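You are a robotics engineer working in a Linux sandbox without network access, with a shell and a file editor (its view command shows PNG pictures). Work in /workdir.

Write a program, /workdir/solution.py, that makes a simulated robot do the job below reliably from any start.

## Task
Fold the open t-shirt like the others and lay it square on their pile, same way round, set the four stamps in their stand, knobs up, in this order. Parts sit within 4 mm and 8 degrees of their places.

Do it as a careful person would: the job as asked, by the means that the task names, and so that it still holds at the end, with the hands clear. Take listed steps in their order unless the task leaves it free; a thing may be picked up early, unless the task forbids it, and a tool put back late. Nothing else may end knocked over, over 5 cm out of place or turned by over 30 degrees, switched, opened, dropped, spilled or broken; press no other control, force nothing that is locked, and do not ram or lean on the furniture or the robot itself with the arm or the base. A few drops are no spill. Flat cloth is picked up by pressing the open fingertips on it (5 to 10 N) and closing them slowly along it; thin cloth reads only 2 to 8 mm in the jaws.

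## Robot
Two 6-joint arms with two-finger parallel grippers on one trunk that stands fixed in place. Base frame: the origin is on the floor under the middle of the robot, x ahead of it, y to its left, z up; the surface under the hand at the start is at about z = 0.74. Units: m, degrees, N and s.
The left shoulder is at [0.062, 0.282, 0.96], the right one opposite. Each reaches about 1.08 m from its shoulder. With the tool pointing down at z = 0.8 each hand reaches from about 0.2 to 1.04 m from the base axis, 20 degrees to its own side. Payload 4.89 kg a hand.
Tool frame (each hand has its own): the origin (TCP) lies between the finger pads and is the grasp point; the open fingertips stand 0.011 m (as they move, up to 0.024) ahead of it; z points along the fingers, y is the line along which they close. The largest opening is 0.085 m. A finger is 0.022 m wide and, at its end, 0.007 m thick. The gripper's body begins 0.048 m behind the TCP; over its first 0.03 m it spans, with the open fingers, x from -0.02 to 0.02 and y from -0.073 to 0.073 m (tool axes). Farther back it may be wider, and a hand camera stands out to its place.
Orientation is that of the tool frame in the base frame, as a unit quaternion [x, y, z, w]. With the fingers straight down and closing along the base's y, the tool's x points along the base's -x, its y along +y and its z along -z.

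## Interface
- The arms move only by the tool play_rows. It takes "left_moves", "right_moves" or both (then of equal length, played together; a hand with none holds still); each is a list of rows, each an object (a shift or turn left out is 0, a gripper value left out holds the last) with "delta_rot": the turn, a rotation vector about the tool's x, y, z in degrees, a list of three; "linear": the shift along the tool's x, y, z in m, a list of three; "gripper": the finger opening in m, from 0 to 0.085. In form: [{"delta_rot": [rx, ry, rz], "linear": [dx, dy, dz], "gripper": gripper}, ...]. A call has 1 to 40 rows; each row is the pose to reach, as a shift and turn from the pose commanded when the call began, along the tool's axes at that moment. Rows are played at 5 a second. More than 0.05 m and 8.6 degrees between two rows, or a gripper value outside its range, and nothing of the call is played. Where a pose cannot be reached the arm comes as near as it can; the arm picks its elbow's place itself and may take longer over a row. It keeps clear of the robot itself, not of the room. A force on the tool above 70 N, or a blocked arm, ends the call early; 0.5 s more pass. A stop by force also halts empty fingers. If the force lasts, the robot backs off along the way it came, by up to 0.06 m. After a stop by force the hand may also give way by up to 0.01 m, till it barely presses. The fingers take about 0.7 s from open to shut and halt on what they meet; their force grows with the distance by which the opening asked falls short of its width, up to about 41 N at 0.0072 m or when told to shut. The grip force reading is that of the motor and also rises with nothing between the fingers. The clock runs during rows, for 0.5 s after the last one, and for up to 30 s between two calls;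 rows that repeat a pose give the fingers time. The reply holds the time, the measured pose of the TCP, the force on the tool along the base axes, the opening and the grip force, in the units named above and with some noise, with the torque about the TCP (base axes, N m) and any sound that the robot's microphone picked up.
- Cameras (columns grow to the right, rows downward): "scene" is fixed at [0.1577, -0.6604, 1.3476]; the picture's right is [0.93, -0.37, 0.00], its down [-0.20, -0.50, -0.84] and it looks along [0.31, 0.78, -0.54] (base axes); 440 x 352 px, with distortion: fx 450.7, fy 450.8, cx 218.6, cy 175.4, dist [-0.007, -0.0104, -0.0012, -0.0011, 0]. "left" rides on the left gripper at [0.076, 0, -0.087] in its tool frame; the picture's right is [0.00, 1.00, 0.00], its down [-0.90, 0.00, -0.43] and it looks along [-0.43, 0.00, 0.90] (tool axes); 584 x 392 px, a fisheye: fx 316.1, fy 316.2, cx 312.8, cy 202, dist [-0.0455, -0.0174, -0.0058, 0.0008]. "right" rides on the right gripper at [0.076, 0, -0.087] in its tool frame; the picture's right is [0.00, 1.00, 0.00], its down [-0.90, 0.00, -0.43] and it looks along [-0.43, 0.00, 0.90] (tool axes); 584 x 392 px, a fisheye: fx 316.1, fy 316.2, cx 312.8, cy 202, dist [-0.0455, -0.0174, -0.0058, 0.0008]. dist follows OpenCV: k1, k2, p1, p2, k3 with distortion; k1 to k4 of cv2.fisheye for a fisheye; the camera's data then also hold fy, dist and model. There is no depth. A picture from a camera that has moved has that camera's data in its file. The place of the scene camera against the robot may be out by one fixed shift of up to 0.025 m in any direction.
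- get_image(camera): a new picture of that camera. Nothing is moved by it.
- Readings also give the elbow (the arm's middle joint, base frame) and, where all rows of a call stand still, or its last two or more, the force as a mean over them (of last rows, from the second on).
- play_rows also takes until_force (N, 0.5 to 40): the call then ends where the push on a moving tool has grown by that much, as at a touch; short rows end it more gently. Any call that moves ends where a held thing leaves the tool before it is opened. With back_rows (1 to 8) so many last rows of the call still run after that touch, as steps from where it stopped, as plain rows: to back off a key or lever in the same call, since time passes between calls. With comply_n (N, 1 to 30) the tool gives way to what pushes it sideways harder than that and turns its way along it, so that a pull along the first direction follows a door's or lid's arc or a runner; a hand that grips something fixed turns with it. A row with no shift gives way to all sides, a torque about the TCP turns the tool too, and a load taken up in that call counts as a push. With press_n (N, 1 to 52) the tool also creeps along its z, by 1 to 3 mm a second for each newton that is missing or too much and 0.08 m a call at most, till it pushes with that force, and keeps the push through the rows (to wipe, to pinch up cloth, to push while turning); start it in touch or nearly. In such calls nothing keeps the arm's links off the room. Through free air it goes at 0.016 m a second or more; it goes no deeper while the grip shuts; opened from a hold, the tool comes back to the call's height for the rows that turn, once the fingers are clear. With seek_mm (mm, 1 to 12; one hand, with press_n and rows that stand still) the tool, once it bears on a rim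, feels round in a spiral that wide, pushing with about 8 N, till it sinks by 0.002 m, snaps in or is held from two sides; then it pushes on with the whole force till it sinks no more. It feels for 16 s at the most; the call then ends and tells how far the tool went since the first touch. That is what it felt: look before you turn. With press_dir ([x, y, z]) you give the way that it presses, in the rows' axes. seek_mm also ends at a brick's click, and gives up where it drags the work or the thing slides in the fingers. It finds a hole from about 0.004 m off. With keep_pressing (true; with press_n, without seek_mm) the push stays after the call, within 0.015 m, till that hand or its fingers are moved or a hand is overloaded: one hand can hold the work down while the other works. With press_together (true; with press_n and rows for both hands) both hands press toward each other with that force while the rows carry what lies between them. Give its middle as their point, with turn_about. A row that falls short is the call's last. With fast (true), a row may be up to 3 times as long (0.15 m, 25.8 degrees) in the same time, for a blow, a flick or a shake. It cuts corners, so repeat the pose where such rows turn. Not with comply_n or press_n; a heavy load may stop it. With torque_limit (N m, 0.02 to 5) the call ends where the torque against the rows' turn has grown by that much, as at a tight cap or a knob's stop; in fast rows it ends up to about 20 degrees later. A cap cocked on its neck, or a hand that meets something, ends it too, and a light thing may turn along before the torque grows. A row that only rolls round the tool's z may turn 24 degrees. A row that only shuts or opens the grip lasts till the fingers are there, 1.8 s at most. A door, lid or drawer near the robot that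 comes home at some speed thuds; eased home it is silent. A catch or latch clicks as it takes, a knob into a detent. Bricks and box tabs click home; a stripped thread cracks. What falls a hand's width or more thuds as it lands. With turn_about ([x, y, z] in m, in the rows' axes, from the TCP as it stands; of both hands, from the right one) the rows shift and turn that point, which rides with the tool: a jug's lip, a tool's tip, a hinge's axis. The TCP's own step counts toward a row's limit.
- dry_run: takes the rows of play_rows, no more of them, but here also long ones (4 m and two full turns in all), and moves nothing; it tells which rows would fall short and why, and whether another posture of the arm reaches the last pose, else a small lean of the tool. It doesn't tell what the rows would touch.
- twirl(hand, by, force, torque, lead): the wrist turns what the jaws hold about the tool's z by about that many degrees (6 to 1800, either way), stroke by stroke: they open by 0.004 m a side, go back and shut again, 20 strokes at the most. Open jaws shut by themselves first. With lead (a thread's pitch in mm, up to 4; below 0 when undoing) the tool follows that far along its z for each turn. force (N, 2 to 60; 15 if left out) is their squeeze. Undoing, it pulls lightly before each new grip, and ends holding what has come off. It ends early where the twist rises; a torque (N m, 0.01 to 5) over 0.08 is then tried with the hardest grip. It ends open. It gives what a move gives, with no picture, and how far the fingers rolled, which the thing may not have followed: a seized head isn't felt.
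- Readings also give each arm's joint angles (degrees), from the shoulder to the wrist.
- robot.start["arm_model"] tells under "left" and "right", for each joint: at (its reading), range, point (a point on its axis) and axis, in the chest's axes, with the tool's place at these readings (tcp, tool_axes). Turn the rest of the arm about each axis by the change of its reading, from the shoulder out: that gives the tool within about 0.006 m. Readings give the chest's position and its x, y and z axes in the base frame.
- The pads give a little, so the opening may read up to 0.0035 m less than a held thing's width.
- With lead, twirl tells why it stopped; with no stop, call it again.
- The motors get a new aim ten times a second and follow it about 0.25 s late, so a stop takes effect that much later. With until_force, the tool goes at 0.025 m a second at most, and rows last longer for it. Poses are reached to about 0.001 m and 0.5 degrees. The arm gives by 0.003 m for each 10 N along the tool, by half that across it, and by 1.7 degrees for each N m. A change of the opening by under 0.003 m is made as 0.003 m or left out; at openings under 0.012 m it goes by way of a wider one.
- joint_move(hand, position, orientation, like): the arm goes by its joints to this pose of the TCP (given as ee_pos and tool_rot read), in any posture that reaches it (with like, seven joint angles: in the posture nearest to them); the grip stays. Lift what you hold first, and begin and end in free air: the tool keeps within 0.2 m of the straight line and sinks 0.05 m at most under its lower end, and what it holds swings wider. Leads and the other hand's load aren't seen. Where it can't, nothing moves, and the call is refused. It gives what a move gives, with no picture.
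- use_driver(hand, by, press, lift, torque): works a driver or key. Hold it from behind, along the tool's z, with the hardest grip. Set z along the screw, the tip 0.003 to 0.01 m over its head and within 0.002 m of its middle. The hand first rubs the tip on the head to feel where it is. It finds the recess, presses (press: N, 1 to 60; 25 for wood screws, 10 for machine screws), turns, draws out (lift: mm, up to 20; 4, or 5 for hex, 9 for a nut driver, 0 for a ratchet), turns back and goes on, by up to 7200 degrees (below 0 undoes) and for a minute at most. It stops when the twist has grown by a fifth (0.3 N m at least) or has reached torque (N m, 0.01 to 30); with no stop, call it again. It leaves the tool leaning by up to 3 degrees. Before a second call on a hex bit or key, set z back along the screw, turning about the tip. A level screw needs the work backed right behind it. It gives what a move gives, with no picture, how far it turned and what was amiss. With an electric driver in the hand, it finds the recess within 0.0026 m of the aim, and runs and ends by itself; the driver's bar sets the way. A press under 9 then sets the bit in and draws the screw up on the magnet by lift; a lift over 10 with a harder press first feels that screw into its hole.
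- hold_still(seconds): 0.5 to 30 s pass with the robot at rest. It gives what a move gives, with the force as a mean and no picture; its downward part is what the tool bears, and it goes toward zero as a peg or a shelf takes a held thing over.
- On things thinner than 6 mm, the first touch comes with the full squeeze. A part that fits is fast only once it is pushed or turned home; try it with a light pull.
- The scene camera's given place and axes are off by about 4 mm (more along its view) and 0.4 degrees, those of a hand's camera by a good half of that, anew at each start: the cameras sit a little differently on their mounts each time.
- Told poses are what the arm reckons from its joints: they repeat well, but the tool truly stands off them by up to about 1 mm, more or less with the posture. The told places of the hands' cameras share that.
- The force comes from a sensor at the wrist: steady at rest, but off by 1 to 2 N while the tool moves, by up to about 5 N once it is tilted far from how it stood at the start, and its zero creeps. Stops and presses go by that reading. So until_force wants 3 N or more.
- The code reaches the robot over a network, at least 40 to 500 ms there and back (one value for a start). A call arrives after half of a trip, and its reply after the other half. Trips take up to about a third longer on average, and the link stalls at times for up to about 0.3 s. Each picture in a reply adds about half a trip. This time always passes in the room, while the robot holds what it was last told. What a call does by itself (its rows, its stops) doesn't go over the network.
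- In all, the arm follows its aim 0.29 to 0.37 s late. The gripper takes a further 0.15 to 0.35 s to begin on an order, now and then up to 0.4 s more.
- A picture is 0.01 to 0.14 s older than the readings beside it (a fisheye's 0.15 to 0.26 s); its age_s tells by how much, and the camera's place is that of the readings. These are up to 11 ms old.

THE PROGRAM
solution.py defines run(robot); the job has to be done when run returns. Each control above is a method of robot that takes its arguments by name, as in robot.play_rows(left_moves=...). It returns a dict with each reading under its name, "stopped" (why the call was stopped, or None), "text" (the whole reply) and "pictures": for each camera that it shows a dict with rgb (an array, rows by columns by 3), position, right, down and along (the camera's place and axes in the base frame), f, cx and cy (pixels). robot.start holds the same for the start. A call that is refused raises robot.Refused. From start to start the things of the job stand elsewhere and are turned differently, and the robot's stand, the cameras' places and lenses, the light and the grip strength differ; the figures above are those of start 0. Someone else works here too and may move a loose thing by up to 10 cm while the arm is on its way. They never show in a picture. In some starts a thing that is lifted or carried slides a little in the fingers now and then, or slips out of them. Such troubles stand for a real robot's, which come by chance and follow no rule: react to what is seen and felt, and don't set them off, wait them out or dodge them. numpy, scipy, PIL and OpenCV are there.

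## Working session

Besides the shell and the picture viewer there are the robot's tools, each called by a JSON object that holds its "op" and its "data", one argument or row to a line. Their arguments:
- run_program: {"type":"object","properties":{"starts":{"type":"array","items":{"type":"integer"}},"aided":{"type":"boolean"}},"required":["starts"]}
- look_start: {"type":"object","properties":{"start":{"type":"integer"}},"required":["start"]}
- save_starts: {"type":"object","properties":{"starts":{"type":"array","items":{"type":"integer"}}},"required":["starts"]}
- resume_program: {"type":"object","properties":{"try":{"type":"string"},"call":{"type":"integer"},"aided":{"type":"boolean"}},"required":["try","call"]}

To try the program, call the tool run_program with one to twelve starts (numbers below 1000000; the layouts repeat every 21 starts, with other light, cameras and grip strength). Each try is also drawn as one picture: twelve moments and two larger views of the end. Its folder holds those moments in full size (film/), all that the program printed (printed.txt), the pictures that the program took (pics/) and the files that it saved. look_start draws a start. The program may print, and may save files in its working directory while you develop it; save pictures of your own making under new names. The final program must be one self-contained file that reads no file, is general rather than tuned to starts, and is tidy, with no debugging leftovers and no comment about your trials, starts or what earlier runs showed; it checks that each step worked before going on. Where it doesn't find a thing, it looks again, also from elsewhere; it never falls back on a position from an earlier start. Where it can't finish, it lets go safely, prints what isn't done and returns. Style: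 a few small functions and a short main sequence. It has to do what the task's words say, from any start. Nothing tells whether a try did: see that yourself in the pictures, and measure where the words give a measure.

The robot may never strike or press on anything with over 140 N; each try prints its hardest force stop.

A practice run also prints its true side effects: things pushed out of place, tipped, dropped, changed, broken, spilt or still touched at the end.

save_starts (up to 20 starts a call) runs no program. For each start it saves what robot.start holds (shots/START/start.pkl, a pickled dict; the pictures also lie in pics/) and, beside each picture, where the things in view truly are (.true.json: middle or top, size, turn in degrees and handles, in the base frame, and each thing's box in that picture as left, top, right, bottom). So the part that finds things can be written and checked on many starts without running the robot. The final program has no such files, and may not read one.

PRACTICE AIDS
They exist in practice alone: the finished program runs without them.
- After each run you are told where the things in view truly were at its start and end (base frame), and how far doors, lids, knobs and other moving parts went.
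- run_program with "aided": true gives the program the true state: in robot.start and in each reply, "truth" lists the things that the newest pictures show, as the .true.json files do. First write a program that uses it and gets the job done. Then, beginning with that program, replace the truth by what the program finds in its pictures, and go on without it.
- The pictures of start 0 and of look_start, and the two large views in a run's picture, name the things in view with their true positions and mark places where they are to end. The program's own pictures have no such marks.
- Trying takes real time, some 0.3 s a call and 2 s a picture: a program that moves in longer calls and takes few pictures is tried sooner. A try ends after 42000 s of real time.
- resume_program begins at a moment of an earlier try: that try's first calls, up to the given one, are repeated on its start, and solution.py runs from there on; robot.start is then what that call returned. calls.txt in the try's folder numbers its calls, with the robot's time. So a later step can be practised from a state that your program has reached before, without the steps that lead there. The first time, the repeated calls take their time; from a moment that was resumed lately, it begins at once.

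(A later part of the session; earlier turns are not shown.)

```bash
cd /workdir; sed -n 330,840p dev/final.py
```

```text
    steps = np.arange(-round(half / cell), round(half / cell) + 1) * cell
    return np.dstack(np.meshgrid(steps, steps, indexing='ij'))


def match(picture, thing, around, spread, headings, cell, allowed=None):
    """Score and frame of the best place for the thing: its look is inside its shape and not round it."""
    field, patch = around + grid(thing.radius + spread, cell), grid(thing.radius, cell)
    seen = thing.look(*colours(picture, field, thing.z)).astype(np.float32)
    places = field[:1 - len(patch), :1 - len(patch)] - patch[0, 0]
    best = -np.inf, Frame(around, 0)
    for heading in headings:
        mask = thing.shape(*Frame((0, 0), heading).local(patch).transpose(2, 0, 1)).astype(np.float32)
        band = cv2.dilate(mask, np.ones((2 * round(0.012 / cell) + 1,) * 2, np.uint8)) - mask
        scores = cv2.matchTemplate(seen, (mask / mask.sum() - band / band.sum()) / 2, cv2.TM_CCORR)
        if allowed:
            scores[~allowed(places)] = -1
        if scores.max() > best[0]:
            best = scores.max(), Frame(places.reshape(-1, 2)[scores.argmax()], heading)
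    return best


def find(picture, thing, around, spread, allowed=None):
    _, rough = match(picture, thing, around, spread, range(0, thing.turn, 6), 0.004, allowed)
    return match(picture, thing, rough.origin, 0.006, rough.heading + np.arange(-4, 4.1, 0.5), 0.0015)


def rim_centre(picture, thing, around):
    """Middle of a stamp or a hole from the edge round it; None where no such circle is near."""
    score, frame = match(picture, thing, around, 0.02, [0], 0.001)
    centre = frame.origin
    ways, radii = unit(np.arange(0, 360, 5)).T, STAMP_RADIUS + np.linspace(-0.006, 0.006, 61)
    for _ in range(3):
        light = np.exp(colours(picture, centre + ways[:, None] * radii[:, None], thing.z)).sum(axis=0)
        rim = radii[gaussian_filter1d(np.nan_to_num(light), 2, order=1).argmax(axis=1)]
        fit = least_squares(lambda p: ways @ p[:2] + p[2] - rim, [0, 0, np.median(rim)], loss='cauchy', f_scale=3e-4)
        centre = centre + fit.x[:2]
    middle, edge = np.median(colours(picture, centre + ways * np.array([[[0.005]], [[0.02]]]), thing.z)[0], axis=1)
    is_round = np.mean(abs(fit.fun) < 7e-4) > 0.45 and abs(fit.x[2] - STAMP_RADIUS) < 0.0018
    if is_round and score > 0.5 * thing.score and middle > edge - 0.6:
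        return centre


def look(hand, xy, height=0.38):
    """A picture from above the place, or from as near there as the arm gets."""
    yaw = azimuth(xy - hand.base)
    for back in np.arange(0, 0.45, 0.04):
        rot = orient(yaw, unit(yaw) * (np.degrees(np.arctan2(back, height)) - 10))
        pose = Pose(np.r_[xy - back * unit(yaw), TABLE + height] - rot.apply(CAMERA), rot, OPEN)
        if hand.reaches(pose):
            hand.travel(pose)
            return hand.picture()
    raise Trouble(f'the {hand.side} hand gets no view of {xy.round(2)}')


def glimpse(robot, thing):
    """Where the robot's first pictures suggest that the thing is."""
    found = [find(balanced(picture), thing, np.array([0.65, 0]), 0.6) for picture in robot.start['pictures'].values()]
    return max(found, key=lambda scored: scored[0])[1].origin


def sightings(hands, thing, guesses, allowed=None):
    """Places where the thing seems to be, looking from above the guesses and then from elsewhere."""
    for spot in [*guesses] + sorted(SEARCH_SPOTS, key=lambda spot: np.linalg.norm(spot - guesses[0])):
        if min(np.linalg.norm(spot - hand.base) for hand in hands) < 1:
            score, frame = find(look(take(hands, spot), spot), thing, spot, 0.3, allowed)
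            if score > 0.65 * thing.score:
                yield frame, score > thing.score and np.linalg.norm(frame.origin - spot) < 0.06


def locate(hands, thing, guesses, allowed=None):
    """The thing's frame, as seen from right above it."""
    for frame, sure in sightings(hands, thing, guesses, allowed):
        if not sure:
            score, frame = find(look(take(hands, frame.origin), frame.origin), thing, frame.origin, 0.12, allowed)
            sure = score > thing.score
        if sure:
            return frame
    raise Trouble(f'{thing.name} was not found')


def outline(hand, frame, spot, z):
    """Looks at the garment from above a spot of the frame, and gives its points in that frame."""
    field = grid(0.32, 0.002)
    for height in (0.38, 0.46):
        seen = cloth(*colours(look(hand, frame.at(spot), height), frame.at(field), z))
        _, parts = cv2.connectedComponents((seen > 0).astype(np.uint8))
        votes = np.bincount(parts[np.all(abs(field) < (0.22, 0.08), axis=2)], minlength=2)[1:]
        if votes.max() > 2000:
            return field[parts == 1 + votes.argmax()]
    raise Trouble('the t-shirt is no longer where it lay')


def span(points, axis, middle, half_width):
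    """The least and greatest reach of the points along the axis, in a band that runs along it."""
    band = points[abs(points[:, 1 - axis] - middle) < half_width, axis]
    if not band.size:
        raise Trouble('the t-shirt is out of shape')
    return np.array([band.min(), band.max()])


# ---------------------------------------------------------------- folding the t-shirt

CROSS_FOLD = -0.027
# The hem's way to the collar: share of the distance, height, and lean of the fingers.
HEM_ARCH = [(0.06, 0.04, 15), (0.22, 0.09, 40), (0.45, 0.125, 55), (0.7, 0.125, 60), (0.9, 0.08, 60), (1, 0.04, 55)]


def pinch(hand, xy, facing, opening=0.03):
    """Presses the open fingertips on the cloth and shuts them the way they face; tells if both layers came."""
    yaw = closing_yaw(hand, xy, facing)
    pose = in_reach(hand, xy, 0.005, yaw, UPRIGHT, unit(yaw), 0.004)._replace(grip=opening)
    hand.travel(shifted(pose, 0.02 * UP))
    hand.go([pose])
    creep = np.r_[-0.003 * unit(facing), 0]
    shutting = [shifted(pose, creep * share, opening * (1 - share)) for share in (0.17, 0.34, 0.51, 0.68, 1, 1, 1, 1)]
    hand.move([pose] * 4 + shutting, press_n=7, press_dir=pose.rot.inv().apply(-UP).tolist())
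    if 0.0026 < hand.gap < 0.015:
        return True
    hand.move([shifted(hand.aim, 0.004 * UP, opening)] * 2)
    return False


def release(hand, opening, way=None):
    """Opens the upper finger more than the lower one and draws both out of the cloth, backward or the given way."""
    _, y, z = hand.aim.rot.as_matrix().T
    opened = shifted(hand.aim, 0.5 * opening * y * y[2], opening)
    retreat = -0.035 * z if way is None else np.r_[way, max(0.004, 0.07 * (-z[2] - 0.5))]
    hand.move([opened] * 3 + [shifted(opened, retreat)], step=0.02)


def fold_in_half(hand, shirt):
    """Brings the hem over to the collar."""
    back = shirt.heading + 180
    for _ in range(TRIES):
        hem, _ = span(outline(hand, shirt, (-0.1, 0), TABLE + 0.004), ALONG, 0, 0.02)
        if hem > CROSS_FOLD - 0.025:
            return
        held = hem + 0.022
        if pinch(hand, shirt.at((held, 0)), back):
            yaw, stride = yaw_of(hand.aim), 2 * (CROSS_FOLD - held)
            hand.move([in_reach(hand, shirt.at((held + stride * share, 0)), height, yaw, lean * unit(back))
                       for share, height, lean in HEM_ARCH], step=0.03)
            release(hand, 0.03)
    raise Trouble('the hem did not fold over')


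def turn_over(hand, xy, lean, height):
    """Carries the pinched cloth in an arch to xy, the fingertips trailing, and lets go."""
    start = hand.aim
    end = in_reach(hand, xy, height, yaw_of(start), lean)
    shares = np.linspace(0, 1, 13)[1:]
    eased = 0.35 * (1 - np.cos(np.pi * shares)) + 0.3 * shares
    hand.move([shifted(between(start, end, e), 0.075 * np.sin(np.pi * s) * UP) for s, e in zip(shares, eased)])
    release(hand, 0.03)


def fold_side(hand, shirt, side, overlap, height):
    """Turns one side in by its sleeve, which is let go this far past the middle line and this high."""
    for _ in range(TRIES):
        points = outline(hand, shirt, (0.09, 0.12 * side), TABLE + 0.008)
        cuff = points[np.where(points[:, 0] > 0, points[:, 1] * side, 0).argmax()]
        if cuff[1] * side < 0.13:
            return
        if pinch(hand, shirt.at(cuff - (0.015, 0.032 * side)), shirt.heading - 60 * side):
            turn_over(hand, shirt.at((0.095, -overlap * side)), 58 * unit(shirt.heading + 90 * side), height)
    raise Trouble('a sleeve did not fold in')


# ---------------------------------------------------------------- laying it on the pile

# A grip on a folded edge: lean and opening of the fingers, and the lower fingertip's depth past the edge and
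# height over the ground: as it comes down, before the fingers shut, and once they are shut.
Bite = namedtuple('Bite', 'lean opening down before shut')
DEEP_BITE = Bite(58, 0.075, (-0.008, 0.001), (0.045, 0.001), (0.06, 0.016))
THIN_BITE = Bite(25, 0.06, (-0.012, 0.006), (-0.008, 0.005), (0.01, 0.009))
THICK_BITE = Bite(25, 0.065, (-0.012, 0.014), (-0.008, 0.013), (0.008, 0.015))
HANG = 0.12
LAID_WIDTH = 0.147
DRAW_BACK = 0.06
# The way down on to the pile: distance from its end and height, both in hanging lengths, and lean of the fingers.
LAY_DOWN = [(-1.6, 1.1, 0), (-1.15, 1.1, 0), (-0.72, 0.88, 5), (-0.35, 0.62, 12), (-0.1, 0.3, 25), (0, 0.03, 50)]
# The way of a tug: share of the distance, lift, and lean of the fingers.
TUG = [(0.1, 0.015, 42), (0.4, 0.02, 48), (0.8, 0.013, 54), (1, -0.003, 56)]
PATS = [(u, v * way) for u, way in ((0.03, 1), (-0.026, -1), (-0.062, 1)) for v in (-0.072, -0.024, 0.024, 0.072)]


def find_pile(hands, shirt, guesses):
    return locate(hands, PILE, guesses, lambda places: np.linalg.norm(places - shirt.origin, axis=-1) > 0.3)


def survey_pile(hand, rough):
    """The pile's frame, heading from its printed end to its collar, and its height, which is found by touch."""
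    picture = look(hand, rough.origin)
    over = in_reach(hand, rough.origin, 0.12, azimuth(rough.origin - hand.base))._replace(grip=0)
    hand.travel(over)
    hand.settle()
    if hand.move([shifted(over, -0.115 * UP)], until_force=3):
        raise Trouble('the pile was not felt')
    height = hand.pose.pos[2] - 0.023 + 0.0008 * hand.load - TABLE

    def dye_behind(heading):
        spots = rough.origin - 0.05 * unit(heading) + grid(0.04, 0.002)
        return blue_dye(*colours(picture, spots, TABLE + height)).mean()

    headings = min(rough.heading + np.arange(0, 360, 90), key=dye_behind) + np.arange(-8, 8.1, 0.5)
    _, pile = match(picture, PILE._replace(z=TABLE + height - 0.007), rough.origin, 0.025, headings, 0.0015)
    return pile, height


def grip_edge(hand, edge, inward, ground, bite):
    """Pushes one finger against a folded edge, along inward, while the other comes down on it; tells if it holds."""
    yaw = closing_yaw(hand, edge, azimuth(inward))
    rot = in_reach(hand, edge - 0.012 * inward, ground, yaw, bite.lean * inward, inward).rot
    _, y, z = rot.as_matrix().T
    y = y * np.sign(y[:2] @ inward)

    def lower_tip_at(place, opening):
        ahead = np.sqrt(0.057 ** 2 - (opening / 2 - 0.007) ** 2) - 0.033
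        tip = np.r_[edge + place[0] * inward, TABLE + ground + place[1] + 0.007 * abs(y[2])]
        return Pose(tip - ahead * z + opening / 2 * y, rot, opening)

    down = lower_tip_at(bite.down, bite.opening)
    hand.travel(shifted(down, 0.03 * UP), clear=ground + 0.1)
    hand.go([shifted(down, 0.01 * UP), down])
    hand.move([lower_tip_at(bite.before, bite.opening)], step=0.01)
    shutting = np.linspace((*bite.before, bite.opening), (*bite.shut, 0), 9)[1:]
    hand.move([lower_tip_at(stage[:2], stage[2]) for stage in [*shutting, shutting[-1], shutting[-1]]])
    if holds(hand):
        return True
    release(hand, 0.04, -0.02 * inward)
    return False


def edge_pose(hand, xy, height, yaw, lean, out):
    """The held edge at xy, the fingertips trailing by lean, with room to draw them back along out."""
    room = DRAW_BACK * out
    return shifted(in_reach(hand, xy + room, height, yaw, -lean * out, out, 0.004), np.r_[-room, 0])


def lift_packet(hand, shirt, side):
    """Takes the folded shirt by one side, along with the sleeve that lies on top, and stands it up on the other."""
    inward = unit(shirt.heading - 90 * side)
    for _ in range(TRIES):
        points = outline(hand, shirt, (0.1, 0), TABLE + 0.015)
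        middle = (span(points, ALONG, 0, 0.02)[0] + points[:, 0].max()) / 2 + 0.005
        edge = shirt.at((middle, side * max(side * span(points, ACROSS, middle, 0.01))))
        if grip_edge(hand, edge, inward, 0, DEEP_BITE):
            yaw, hinge = yaw_of(hand.aim), edge + (DEEP_BITE.shut[0] + HANG) * inward
            arc = [in_reach(hand, hinge - HANG * unit(angle)[0] * inward, 0.015 + HANG * unit(angle)[1], yaw,
                            DEEP_BITE.lean * (1 - angle / 90) * inward, inward) for angle in (20, 45, 70, 90)]
            if hand.move(arc, step=0.03) and holds(hand):
                return
            release(hand, 0.04)
    raise Trouble('the folded t-shirt could not be picked up')


def lay_on_pile(hand, shirt, pile, height, side):
    """Turns the packet over like a page on to the pile, well short of its far side."""
    lift_packet(hand, shirt, -side)
    yaw = yaw_of(hand.aim) + pile.heading - shirt.heading
    out, end = unit(pile.heading + 90 * side), pile.at((0.01, -0.012 * side))
    poses = [edge_pose(hand, end + along * HANG * out, height + 0.012 + up * HANG, yaw, lean, out)
             for along, up, lean in LAY_DOWN]
    if not (hand.move(poses[:2], step=0.03) and holds(hand)):
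        raise Trouble('the t-shirt did not get to the pile')
    hand.settle()
    hand.move(poses[2:], step=0.03)
    release(hand, 0.04, DRAW_BACK * out)


def tug(hand, pile, height, side, bite, start, end):
    """Takes the far edge at start, or farther in if it is not there, and draws it to end."""
    out = unit(pile.heading + 90 * side)
    start, end = pile.at(np.multiply([start, end], (1, side)))
    for edge in (start - depth * out for depth in (0, 0.018, 0.036)):
        if grip_edge(hand, edge, -out, height, bite):
            tips, yaw = edge - bite.shut[0] * out, yaw_of(hand.aim)
            hand.move([edge_pose(hand, tips + share * (end - edge), height + bite.shut[1] + lift, yaw, lean, out)
                       for share, lift, lean in TUG], step=0.015)
            release(hand, 0.04, DRAW_BACK * out)
            return
    raise Trouble('the t-shirt could not be drawn square')


def draw_square(hand, pile, height, side):
    """Draws the far edge on by both ends, the near one partly following, till both lie alike over the pile's."""
    for widest in (LAID_WIDTH, np.inf, np.inf):
        near, far = sorted(side * span(outline(hand, pile, (0, 0), TABLE + height + 0.02), ACROSS, 0, 0.06))
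        far = min(far, near + widest)
        pull = -(near + far) / 1.58
        if near < -0.18:
            raise Trouble('a sleeve hangs off the pile')
        if pull < 0.008:
            return
        tug(hand, pile, height, side, THIN_BITE, (0.06, far - 0.008), (0.068, far - 0.008 + pull))
        tug(hand, pile, height, side, THICK_BITE, (-0.05, far - 0.006 + 0.65 * pull), (-0.05, far - 0.002 + pull))


def pat_flat(hand, pile, height):
    """Presses the open fingertips on the shirt, spot by spot."""
    yaw = closing_yaw(hand, pile.origin, pile.heading)
    spots = [in_reach(hand, pile.at(uv), height + 0.055, yaw)._replace(grip=0.06) for uv in PATS]
    hand.travel(spots[0], clear=height + 0.1)
    for spot in spots:
        hand.move([shifted(spot, -depth * UP) for depth in (0, 0.038, 0.053, 0.053)])
        hand.move([spot])


def check_square(hand, pile, height):
    points = outline(hand, pile, (0, 0), TABLE + height + 0.012)
    if np.any(abs(points) > HALF_PILE + 0.025):
        raise Trouble('the t-shirt sticks out over the pile')


def fold_shirt(hands):
    shirt = locate(hands, SHIRT, [glimpse(hands[0].robot, SHIRT)])
    pile = find_pile(hands, shirt, shirt.at([(0, -0.4), (0, 0.4)]))
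    hand, side = take(hands, pile.origin), np.sign(shirt.local(pile.origin)[1])
    shirt = locate([hand], SHIRT, [shirt.origin])
    fold_in_half(hand, shirt)
    fold_side(hand, shirt, -side, overlap=0.03, height=0.035)
    fold_side(hand, shirt, side, overlap=0.053, height=0.04)
    pile, height = survey_pile(hand, find_pile([hand], shirt, [pile.origin]))
    lay_on_pile(hand, shirt, pile, height, side)
    draw_square(hand, pile, height, side)
    pat_flat(hand, pile, height)
    check_square(hand, pile, height)


# ---------------------------------------------------------------- the stamps

NUDGES = [np.zeros(2)] + [0.0015 * ring * unit(angle) for ring in (1, 2) for angle in range(0, 360, 60 // ring)]


def pinpoint(hand, thing, xy, bias, turns=(0, 50, -50, 90, -90, 120, -120, 150, -150)):
    """The middle of a stamp or hole (None if it is not there) and the yaw of this close look from right above."""
    ahead = azimuth(xy - hand.base)
    for turn in turns:
        rot = orient(ahead + turn, unit(ahead) * max(0, abs(turn) - 90) * 0.45)
        pose = Pose(np.r_[xy - rot.apply(CAMERA - (0.006, 0, 0))[:2], KNOB_TOP + 0.065], rot)
        if hand.reaches(pose):
            hand.travel(pose, clear=0.11)
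            centre = rim_centre(hand.picture(), thing, xy)
            return (None if centre is None else centre - Frame((0, 0), ahead + turn).at(bias)), ahead + turn
    return None, None


def camera_bias(hand, stand):
    """How far the camera's mounting puts close looks off: one hole, seen from two sides, has to agree."""
    for hole in stand.at(HOLES[[1, 2, 0, 3]]):
        looks = [pinpoint(hand, HOLE, hole, np.zeros(2), side * np.array([70, 90, 40, 120])) for side in (1, -1)]
        (first, yaw1), (second, yaw2) = looks
        if first is not None and second is not None:
            return np.linalg.solve((Frame((0, 0), yaw1).axes - Frame((0, 0), yaw2).axes).T, first - second)
    raise Trouble('the holes of the stand were not made out')


def off_stand(stand, places):
    return np.linalg.norm(np.maximum(abs(stand.local(places)) - HALF_STAND, 0), axis=-1)


def covered(picture, hole):
    red, green, _ = colours(picture, hole + grid(0.014, 0.002), STAND_TOP + 0.01)
    return np.percentile(red - green, 85) > 0.13


def stamp_sightings(hand, stand, taken):
    """Places that look like a stamp, but for the taken ones; first at the stand, which the hand has in view."""
    def within(margin):
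        return lambda places: (off_stand(stand, places) < margin) & np.all(
            [np.linalg.norm(places - place, axis=-1) > 0.035 for place in taken], axis=0)

    score, frame = find(hand.view, STAMP, stand.origin, 0.15, within(0.025))
    if score > 0.6 * STAMP.score:
        yield frame.origin
    yield from (frame.origin for frame, _ in sightings([hand], STAMP, [stand.origin], within(0.38)))


def fallen_stamp(picture, around):
    """The frame of a stamp on its side, from the white band round its foot toward its knob; None if there is none."""
    score, band = match(picture, BAND, around, 0.03, range(0, BAND.turn, 4), 0.001)

    def wood(frame):
        return brown(*colours(picture, frame.at(grid(0.006, 0.002) + (0.021, 0)), BAND.z)).mean()

    stamp = max(band, Frame(band.origin, band.heading + 180), key=wood)
    if score > BAND.score and wood(stamp) > 0:
        return stamp


def next_stamp(hand, stand, taken, bias):
    """The frame and the stance of a stamp that is not seated yet."""
    for spot in stamp_sightings(hand, stand, taken):
        centre, _ = pinpoint(hand, STAMP, spot, bias)
        if centre is not None and off_stand(stand, centre) > 0.02:
            return Frame(centre, 0), 'upright'
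        fallen = fallen_stamp(hand.view, spot)
        if fallen:
            return fallen, 'fallen'
        score, perched = find(hand.view, STAMP, spot, 0.02)
        if score > 0.65 * STAMP.score and off_stand(stand, perched.origin) < 0.03:
            return perched, 'perched'
        taken.append(spot)
    raise Trouble('a stamp was not found')


def grip_stamp(hand, pose, width):
    """Comes down on the pose with open fingers and shuts them; tells if they hold something of that width."""
    hand.travel(shifted(pose, 0.04 * UP, width + 0.034), clear=0.11)
    hand.settle()
    if hand.move([pose], until_force=8) and hand.move([shifted(pose, 0, 0)]) and abs(hand.gap - width) < 0.005:
        return True
    let_go(hand)
    return False


def put_down(hand, spot, lean=0):
    """Stands the held stamp on the table, the fingers leaning outward, or sideways where the arm lacks room."""
    yaw = azimuth(spot - hand.base) + 90 * (lean > 0 and np.linalg.norm(spot - hand.base) < EASY_REACH)
    hand.travel(in_reach(hand, spot, 0.05, yaw, lean * unit(yaw)), clear=0.13)
    set_down(hand)


def stand_up(hand, stand, stamp, stance, spot):
    """Stands a stamp that has fallen over, or is perched on the stand, on the table at the spot."""
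    ahead = azimuth(stamp.origin - hand.base)
    if stance == 'fallen':
        lean, width, yaw = 38, 2 * STAMP_RADIUS, ahead + np.clip(wrap(stamp.heading - ahead), -160, 160)
        height = 0.02 if off_stand(stand, stamp.origin) < 0.005 else 0.008
        pose = in_reach(hand, stamp.at((-0.004, 0)), height, yaw, -lean * unit(stamp.heading))
    else:
        lean, width = 0, KNOB_WIDTH
        pose = in_reach(hand, stamp.origin, 0.035, closing_yaw(hand, stamp.origin, stand.heading + 90))
    if grip_stamp(hand, pose, width):
        put_down(hand, spot, lean)


def lower_stamp(hand, hold, hole):
    """Lowers the held stamp till it bears; on the rim it lifts and tries close by. Tells if it got to the floor."""
    turn = spin(azimuth(hole - hand.base) - yaw_of(hold))
    down = Pose(turn.apply(hold.pos) + np.r_[hole, HOLE_FLOOR], turn * hold.rot)
    hand.travel(shifted(down, 0.022 * UP), clear=0.11)
    for nudge in NUDGES:
        hand.settle()
        hand.go([shifted(down, np.r_[nudge, 0.016])])
        hand.move([shifted(down, np.r_[nudge, -0.003])], until_force=8)
        if hand.pose.pos[2] - down.pos[2] < 0.004 or not holds(hand):
            return holds(hand)
        hand.go([shifted(hand.aim, 0.005 * UP)])
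    return False


def seat_stamp(hand, centre, hole, bias):
    """Brings an upright stamp to the hole, or back if it does not go in; tells if it was felt to sit."""
    tips = in_reach(hand, centre, 0.023, azimuth(centre - hand.base))
    if not grip_stamp(hand, shifted(tips, tips.rot.apply([0, 0, 0.012]) * (1, 1, 0)), KNOB_WIDTH):
        return False
    offset, closing = hand.pose.pos - np.r_[centre, TABLE], unit(yaw_of(hand.pose) + 90)
    hold = Pose(offset - np.r_[closing * (offset[:2] @ closing), 0], hand.pose.rot)
    hole, _ = pinpoint(hand, HOLE, hole, bias)
    if hole is not None and lower_stamp(hand, hold, hole):
        let_go(hand)
        return True
    put_down(hand, centre)
    return False


def set_stamps(hands):
    stand = locate(hands, STAND, [glimpse(hands[0].robot, STAND)])
    hand = take(hands, stand.origin)
    bias, seated, cleared = camera_bias(hand, stand), np.zeros(len(HOLES), bool), []
    for _ in range(TRIES * len(HOLES)):
        found = locate([hand], STAND, [stand.origin])
        stand = Frame(found.origin, stand.heading + wrap(2 * (found.heading - stand.heading)) / 2)
        holes = stand.at(HOLES)
        seated &= [covered(hand.view, hole) for hole in holes]
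        if seated.all():
            return
        stamp, stance = next_stamp(hand, stand, list(holes[seated]), bias)
        try:
            if stance == 'upright':
                cleared.append(stamp.origin)
                seated[seated.argmin()] = seat_stamp(hand, stamp.origin, holes[seated.argmin()], bias)
            else:
                stand_up(hand, stand, stamp, stance, cleared[-1] if cleared else stamp.origin)
        except Trouble:
            set_down(hand)
    raise Trouble('the stand is not full')


# ---------------------------------------------------------------- the job

def run(robot):
    hands = [Hand(robot, 'left'), Hand(robot, 'right')]
    for job, step in (('folding the t-shirt on to its pile', fold_shirt),
                      ('setting the stamps in their stand', set_stamps),
                      ('moving the hands clear', park_all)):
        try:
            step(hands)
        except (Trouble, robot.Refused) as trouble:
            print(f'Not done: {job}; {trouble}.')
            for hand in hands:
                set_down(hand)
```

```bash
cd /workdir; python3 dev/fv.py 038 166 167 168 169 170 171; ls out/m.png; cat dev/seq.py; cat dev/f1.py | head -40; cat dev/h2.py
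```

```text
166 looks 3 u -110..122 v -94..90 print v +1 turn -1.0
167 looks 4 u -110..117 v -94..103 print v +5 turn +3.7
168 looks 3 u -109..117 v -95..84 print v -2 turn -0.6
169 looks 3 u -113..115 v -92..90 print v -2 turn +3.2
170 looks 3 u -107..119 v -94..89 print v +1 turn +1.7
171 looks 3 u -110..118 v -89..93 
out/m.png
# seq.py batch starts : one letter per picture. S shirt area, P pile, o stand overview, . close look, ? elsewhere
import sys,glob,json,os,numpy as np
P=json.load(open('/workdir/dev/piles.json'))
for s in sys.argv[2:]:
    d=f'/workdir/runs/{sys.argv[1]}_start{s}'; x,y,_=P[str(int(s)%21)]
    T={int(l.split()[0]):float(l.split()[1]) for l in open(d+'/calls.txt')}
    C=sorted((int(os.path.basename(f).split('_')[0]),json.load(open(f))['position']) for f in glob.glob(d+'/pics/*.json') if '000_' not in f)
    near=[i for i,c in enumerate(C) if np.hypot(c[1][0]-x,c[1][1]-y)<.13]; out=''
    last=None
    for i,(n,p) in enumerate(C):
        if i<=near[-1]: out+='P' if i in near else 'S'
        elif p[2]<1.0: out+='.'
        else: out+='o' if last is None or np.hypot(p[0]-last[0],p[1]-last[1])<.05 or i<near[-1]+3 else '?'; last=p if out[-1]=='o' else last
    print(s,out,'shirt done at',T.get(C[near[-1]][0]),'end',max(T.values()))
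# gather hole features from all overview pictures of the stamp phase
import sys,glob,json,os,pickle,numpy as np,cv2
sys.path.insert(0,'/workdir/dev')
import final as F
from multiprocessing import Pool
def load(f):
    j=json.load(open(f)); rgb=cv2.imread(f[:-5]+'.png')[:,:,::-1]
    p={k:(np.array(v) if isinstance(v,list) else v) for k,v in j.items()}; p['rgb']=rgb
    return p
def work(d):
    out=[]
    C=sorted((int(os.path.basename(f).split('_')[0]),f) for f in glob.glob(d+'/pics/*.json') if '000_' not in f and 'true' not in f and 'scene' not in f)
    close=[i for i,(n,f) in enumerate(C) if json.load(open(f))['position'][2]<1.0]
    if not close: return out
    for n,f in C[max(0,close[0]-1):]:
        p=load(f)
        if p['position'][2]<1.0: continue
        p=F.balanced(p)
        c=p['position']+p['along']*(p['position'][2]-.74)/-p['along'][2]
        s,fr=F.find(p,F.STAND,p['position'][:2],.15)
        if s<.5: continue
        L=[F.colours(p,h+F.grid(.03,.001),F.STAND_TOP+.01) for h in fr.at(F.HOLES)]
        out.append((os.path.basename(d),n,s,fr.origin,fr.heading,np.array(L,np.float16)))
    return out
if __name__=='__main__':
    D=sorted(d for b in ('021','026','027','031','032') for d in glob.glob(f'/workdir/runs/{b}_start*'))
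    with Pool(8) as P: R=sum(P.map(work,D),[])
    pickle.dump(R,open('/workdir/out/fill.pkl','wb')); print(len(R))


# ---- dev harness: stamps only; some stamps are let fall on the way
_pinpoint, _next = pinpoint, next_stamp
STATE = {'n': 0, 'stand': None, 'rng': None}
def pinpoint(hand, thing, xy, bias, *a):
    if thing is HOLE and holds(hand):
        STATE['n'] += 1
        if STATE['n'] in (2, 4):
            rng, stand = STATE['rng'], STATE['stand']
            spot = xy + np.array([rng.uniform(-.02, .02), rng.choice([-1, 1]) * rng.uniform(.033, .043)]) @ stand.axes
            hand.travel(in_reach(hand, spot, 0.07, azimuth(spot - hand.base)), clear=0.11)
            hand.move([shifted(hand.aim, 0, 0.04)] * 3)
            hand.move([shifted(hand.aim, 0.03 * UP, 0)] * 2)
            print('DROP at', stand.local(spot).round(3))
            raise Trouble('dropped')
    return _pinpoint(hand, thing, xy, bias, *a)

def next_stamp(hand, stand, taken, bias):
    STATE['stand'] = stand
    n = len(taken)
    stamp, stance = _next(hand, stand, taken, bias)
    r = hand.robot.get_image(camera=hand.side)
    ts = [t for t in r.get('truth') or [] if t['name'] == 'round stamp']
    t = min(ts, key=lambda t: np.linalg.norm(np.array(t['centre'][:2]) - stamp.origin)) if ts else None
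    print('seated', n, stance, stand.local(stamp.origin).round(3), round(wrap(stamp.heading - azimuth(stamp.origin - hand.base))),
          t and ('true tilt', t['tilt'], t['centre'][2], ((stamp.origin - t['centre'][:2]) * 1e3).round().tolist()), 'skipped', len(taken) - n)
    return stamp, stance

_grip, _read = grip_stamp, Hand.read
def grip_stamp(hand, pose, width):
    ok = _grip(hand, pose, width)
    if not ok or width > .03: print('   grip', ok, STATE.get('shut'), 'lean', np.round(np.degrees(np.arcsin(pose.rot.apply([0, 0, 1])[:2]))), 'sq', hand.squeeze)
    return ok

def read(self, reply):
    _read(self, reply); self.reply = reply
    if self.squeeze > 20: STATE['shut'] = (self.gap, self.squeeze)
Hand.read = read
_play = Hand.play
def play(self, poses, **o):
    ok = _play(self, poses, **o)
    if not ok and 'until_force' not in o: print('   NOT ARRIVED', np.round(apart(self.pose, poses[-1]), 3), self.reply['stopped'], self.reply[self.side + '_joint angles'], self.reply['text'][:160].replace('\n', ' '))
    return ok
Hand.play = play

_set = set_down
def set_down(hand):
    if hand.gap > .03: print('   set down lean', np.round(np.degrees(np.arcsin(hand.pose.rot.apply([0, 0, 1])[:2]))), 'yaw', round(yaw_of(hand.pose)), hand.gap)
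    _set(hand)

def run(robot):
    hands = [Hand(robot, 'left'), Hand(robot, 'right')]
    STATE['rng'] = np.random.default_rng(int(robot.start['pictures']['left']['rgb'].sum()))
    try:
        set_stamps(hands)
    except Trouble as e:
        print('NOT DONE', e)
    park_all(hands)
```

View /workdir/out/m.png

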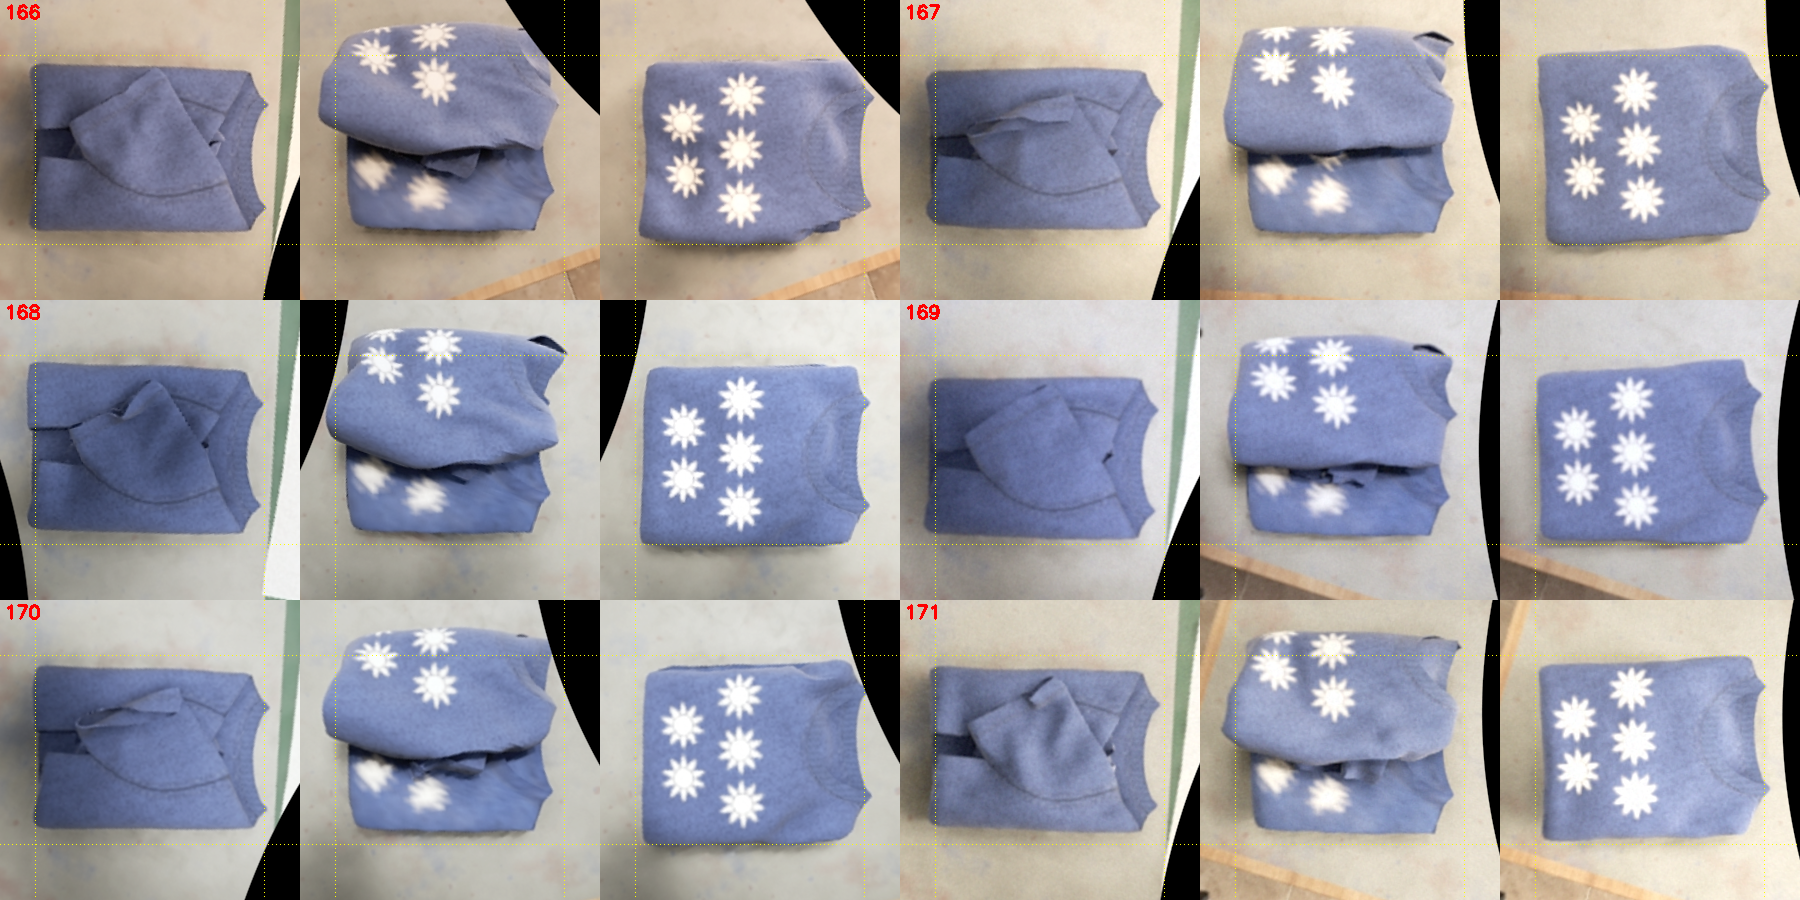

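```bash
cd /workdir; python3 dev/fv.py 038 172 173 174 175 176 177; python3 dev/seq.py 038 $(seq 166 177)
```

```text
172 looks 3 u -108..117 v -86..97 
173 looks 3 u -120..105 v -85..97 print v +9 turn +2.8
174 looks 3 u -114..118 v -99..90 print v -6 turn -0.2
175 looks 4 u -111..116 v -97..103 print v -0 turn +2.9
176 looks 3 u -108..113 v -89..84 
177 looks 3 u -111..118 v -103..84 
166 SPSSSSSSSPPSPPPo..oo..oo..oo.?..oo.?..o shirt done at 256.4 end 392.9
167 SPSSSSSSSPPSPPPPo..oo..oo..oo.?..oo.?..o shirt done at 303.1 end 436.5
168 SPSSSSSSSPPSPPPo..oo..oo..oo?..oo?.??.??? shirt done at 222.3 end 344.2
169 SPSSSSSSSPPSPPPo..oo..oo..oo..oo.?..o shirt done at 294.4 end 436.2
170 SPSSSSSSSPPSPPPo..oo..oo..oo..oo..o shirt done at 259.2 end 391.3
171 SPPSSSSSSSPPSPPPo..oo..oo..oo.?..oo.?.?.?..o shirt done at 333.4 end 621.6
172 SPSSSSSSSPPSPPPo..oo..oo..oo..oo?..o shirt done at 261.8 end 393.9
173 SPSSSSSSSPPSPPPo..oo..oo..oo..oo.?..o shirt done at 283.8 end 442.4
174 SPPSSSSSSSPPSPPPo..oo..oo..oo..oo..o shirt done at 233.1 end 340.0
175 SPPSSSSSSSPPSPPPPo..oo..oo..oo?..oo??.?..o shirt done at 317.4 end 470.9
176 SPPSSSSSSSPPSPPPo..oo..oo..oo.?..oo.?.????? shirt done at 264.2 end 403.6
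177 SPSSSSSSSPPSPPPo..oo..oo..oo..oo.?..o shirt done at 238.4 end 360.5
```

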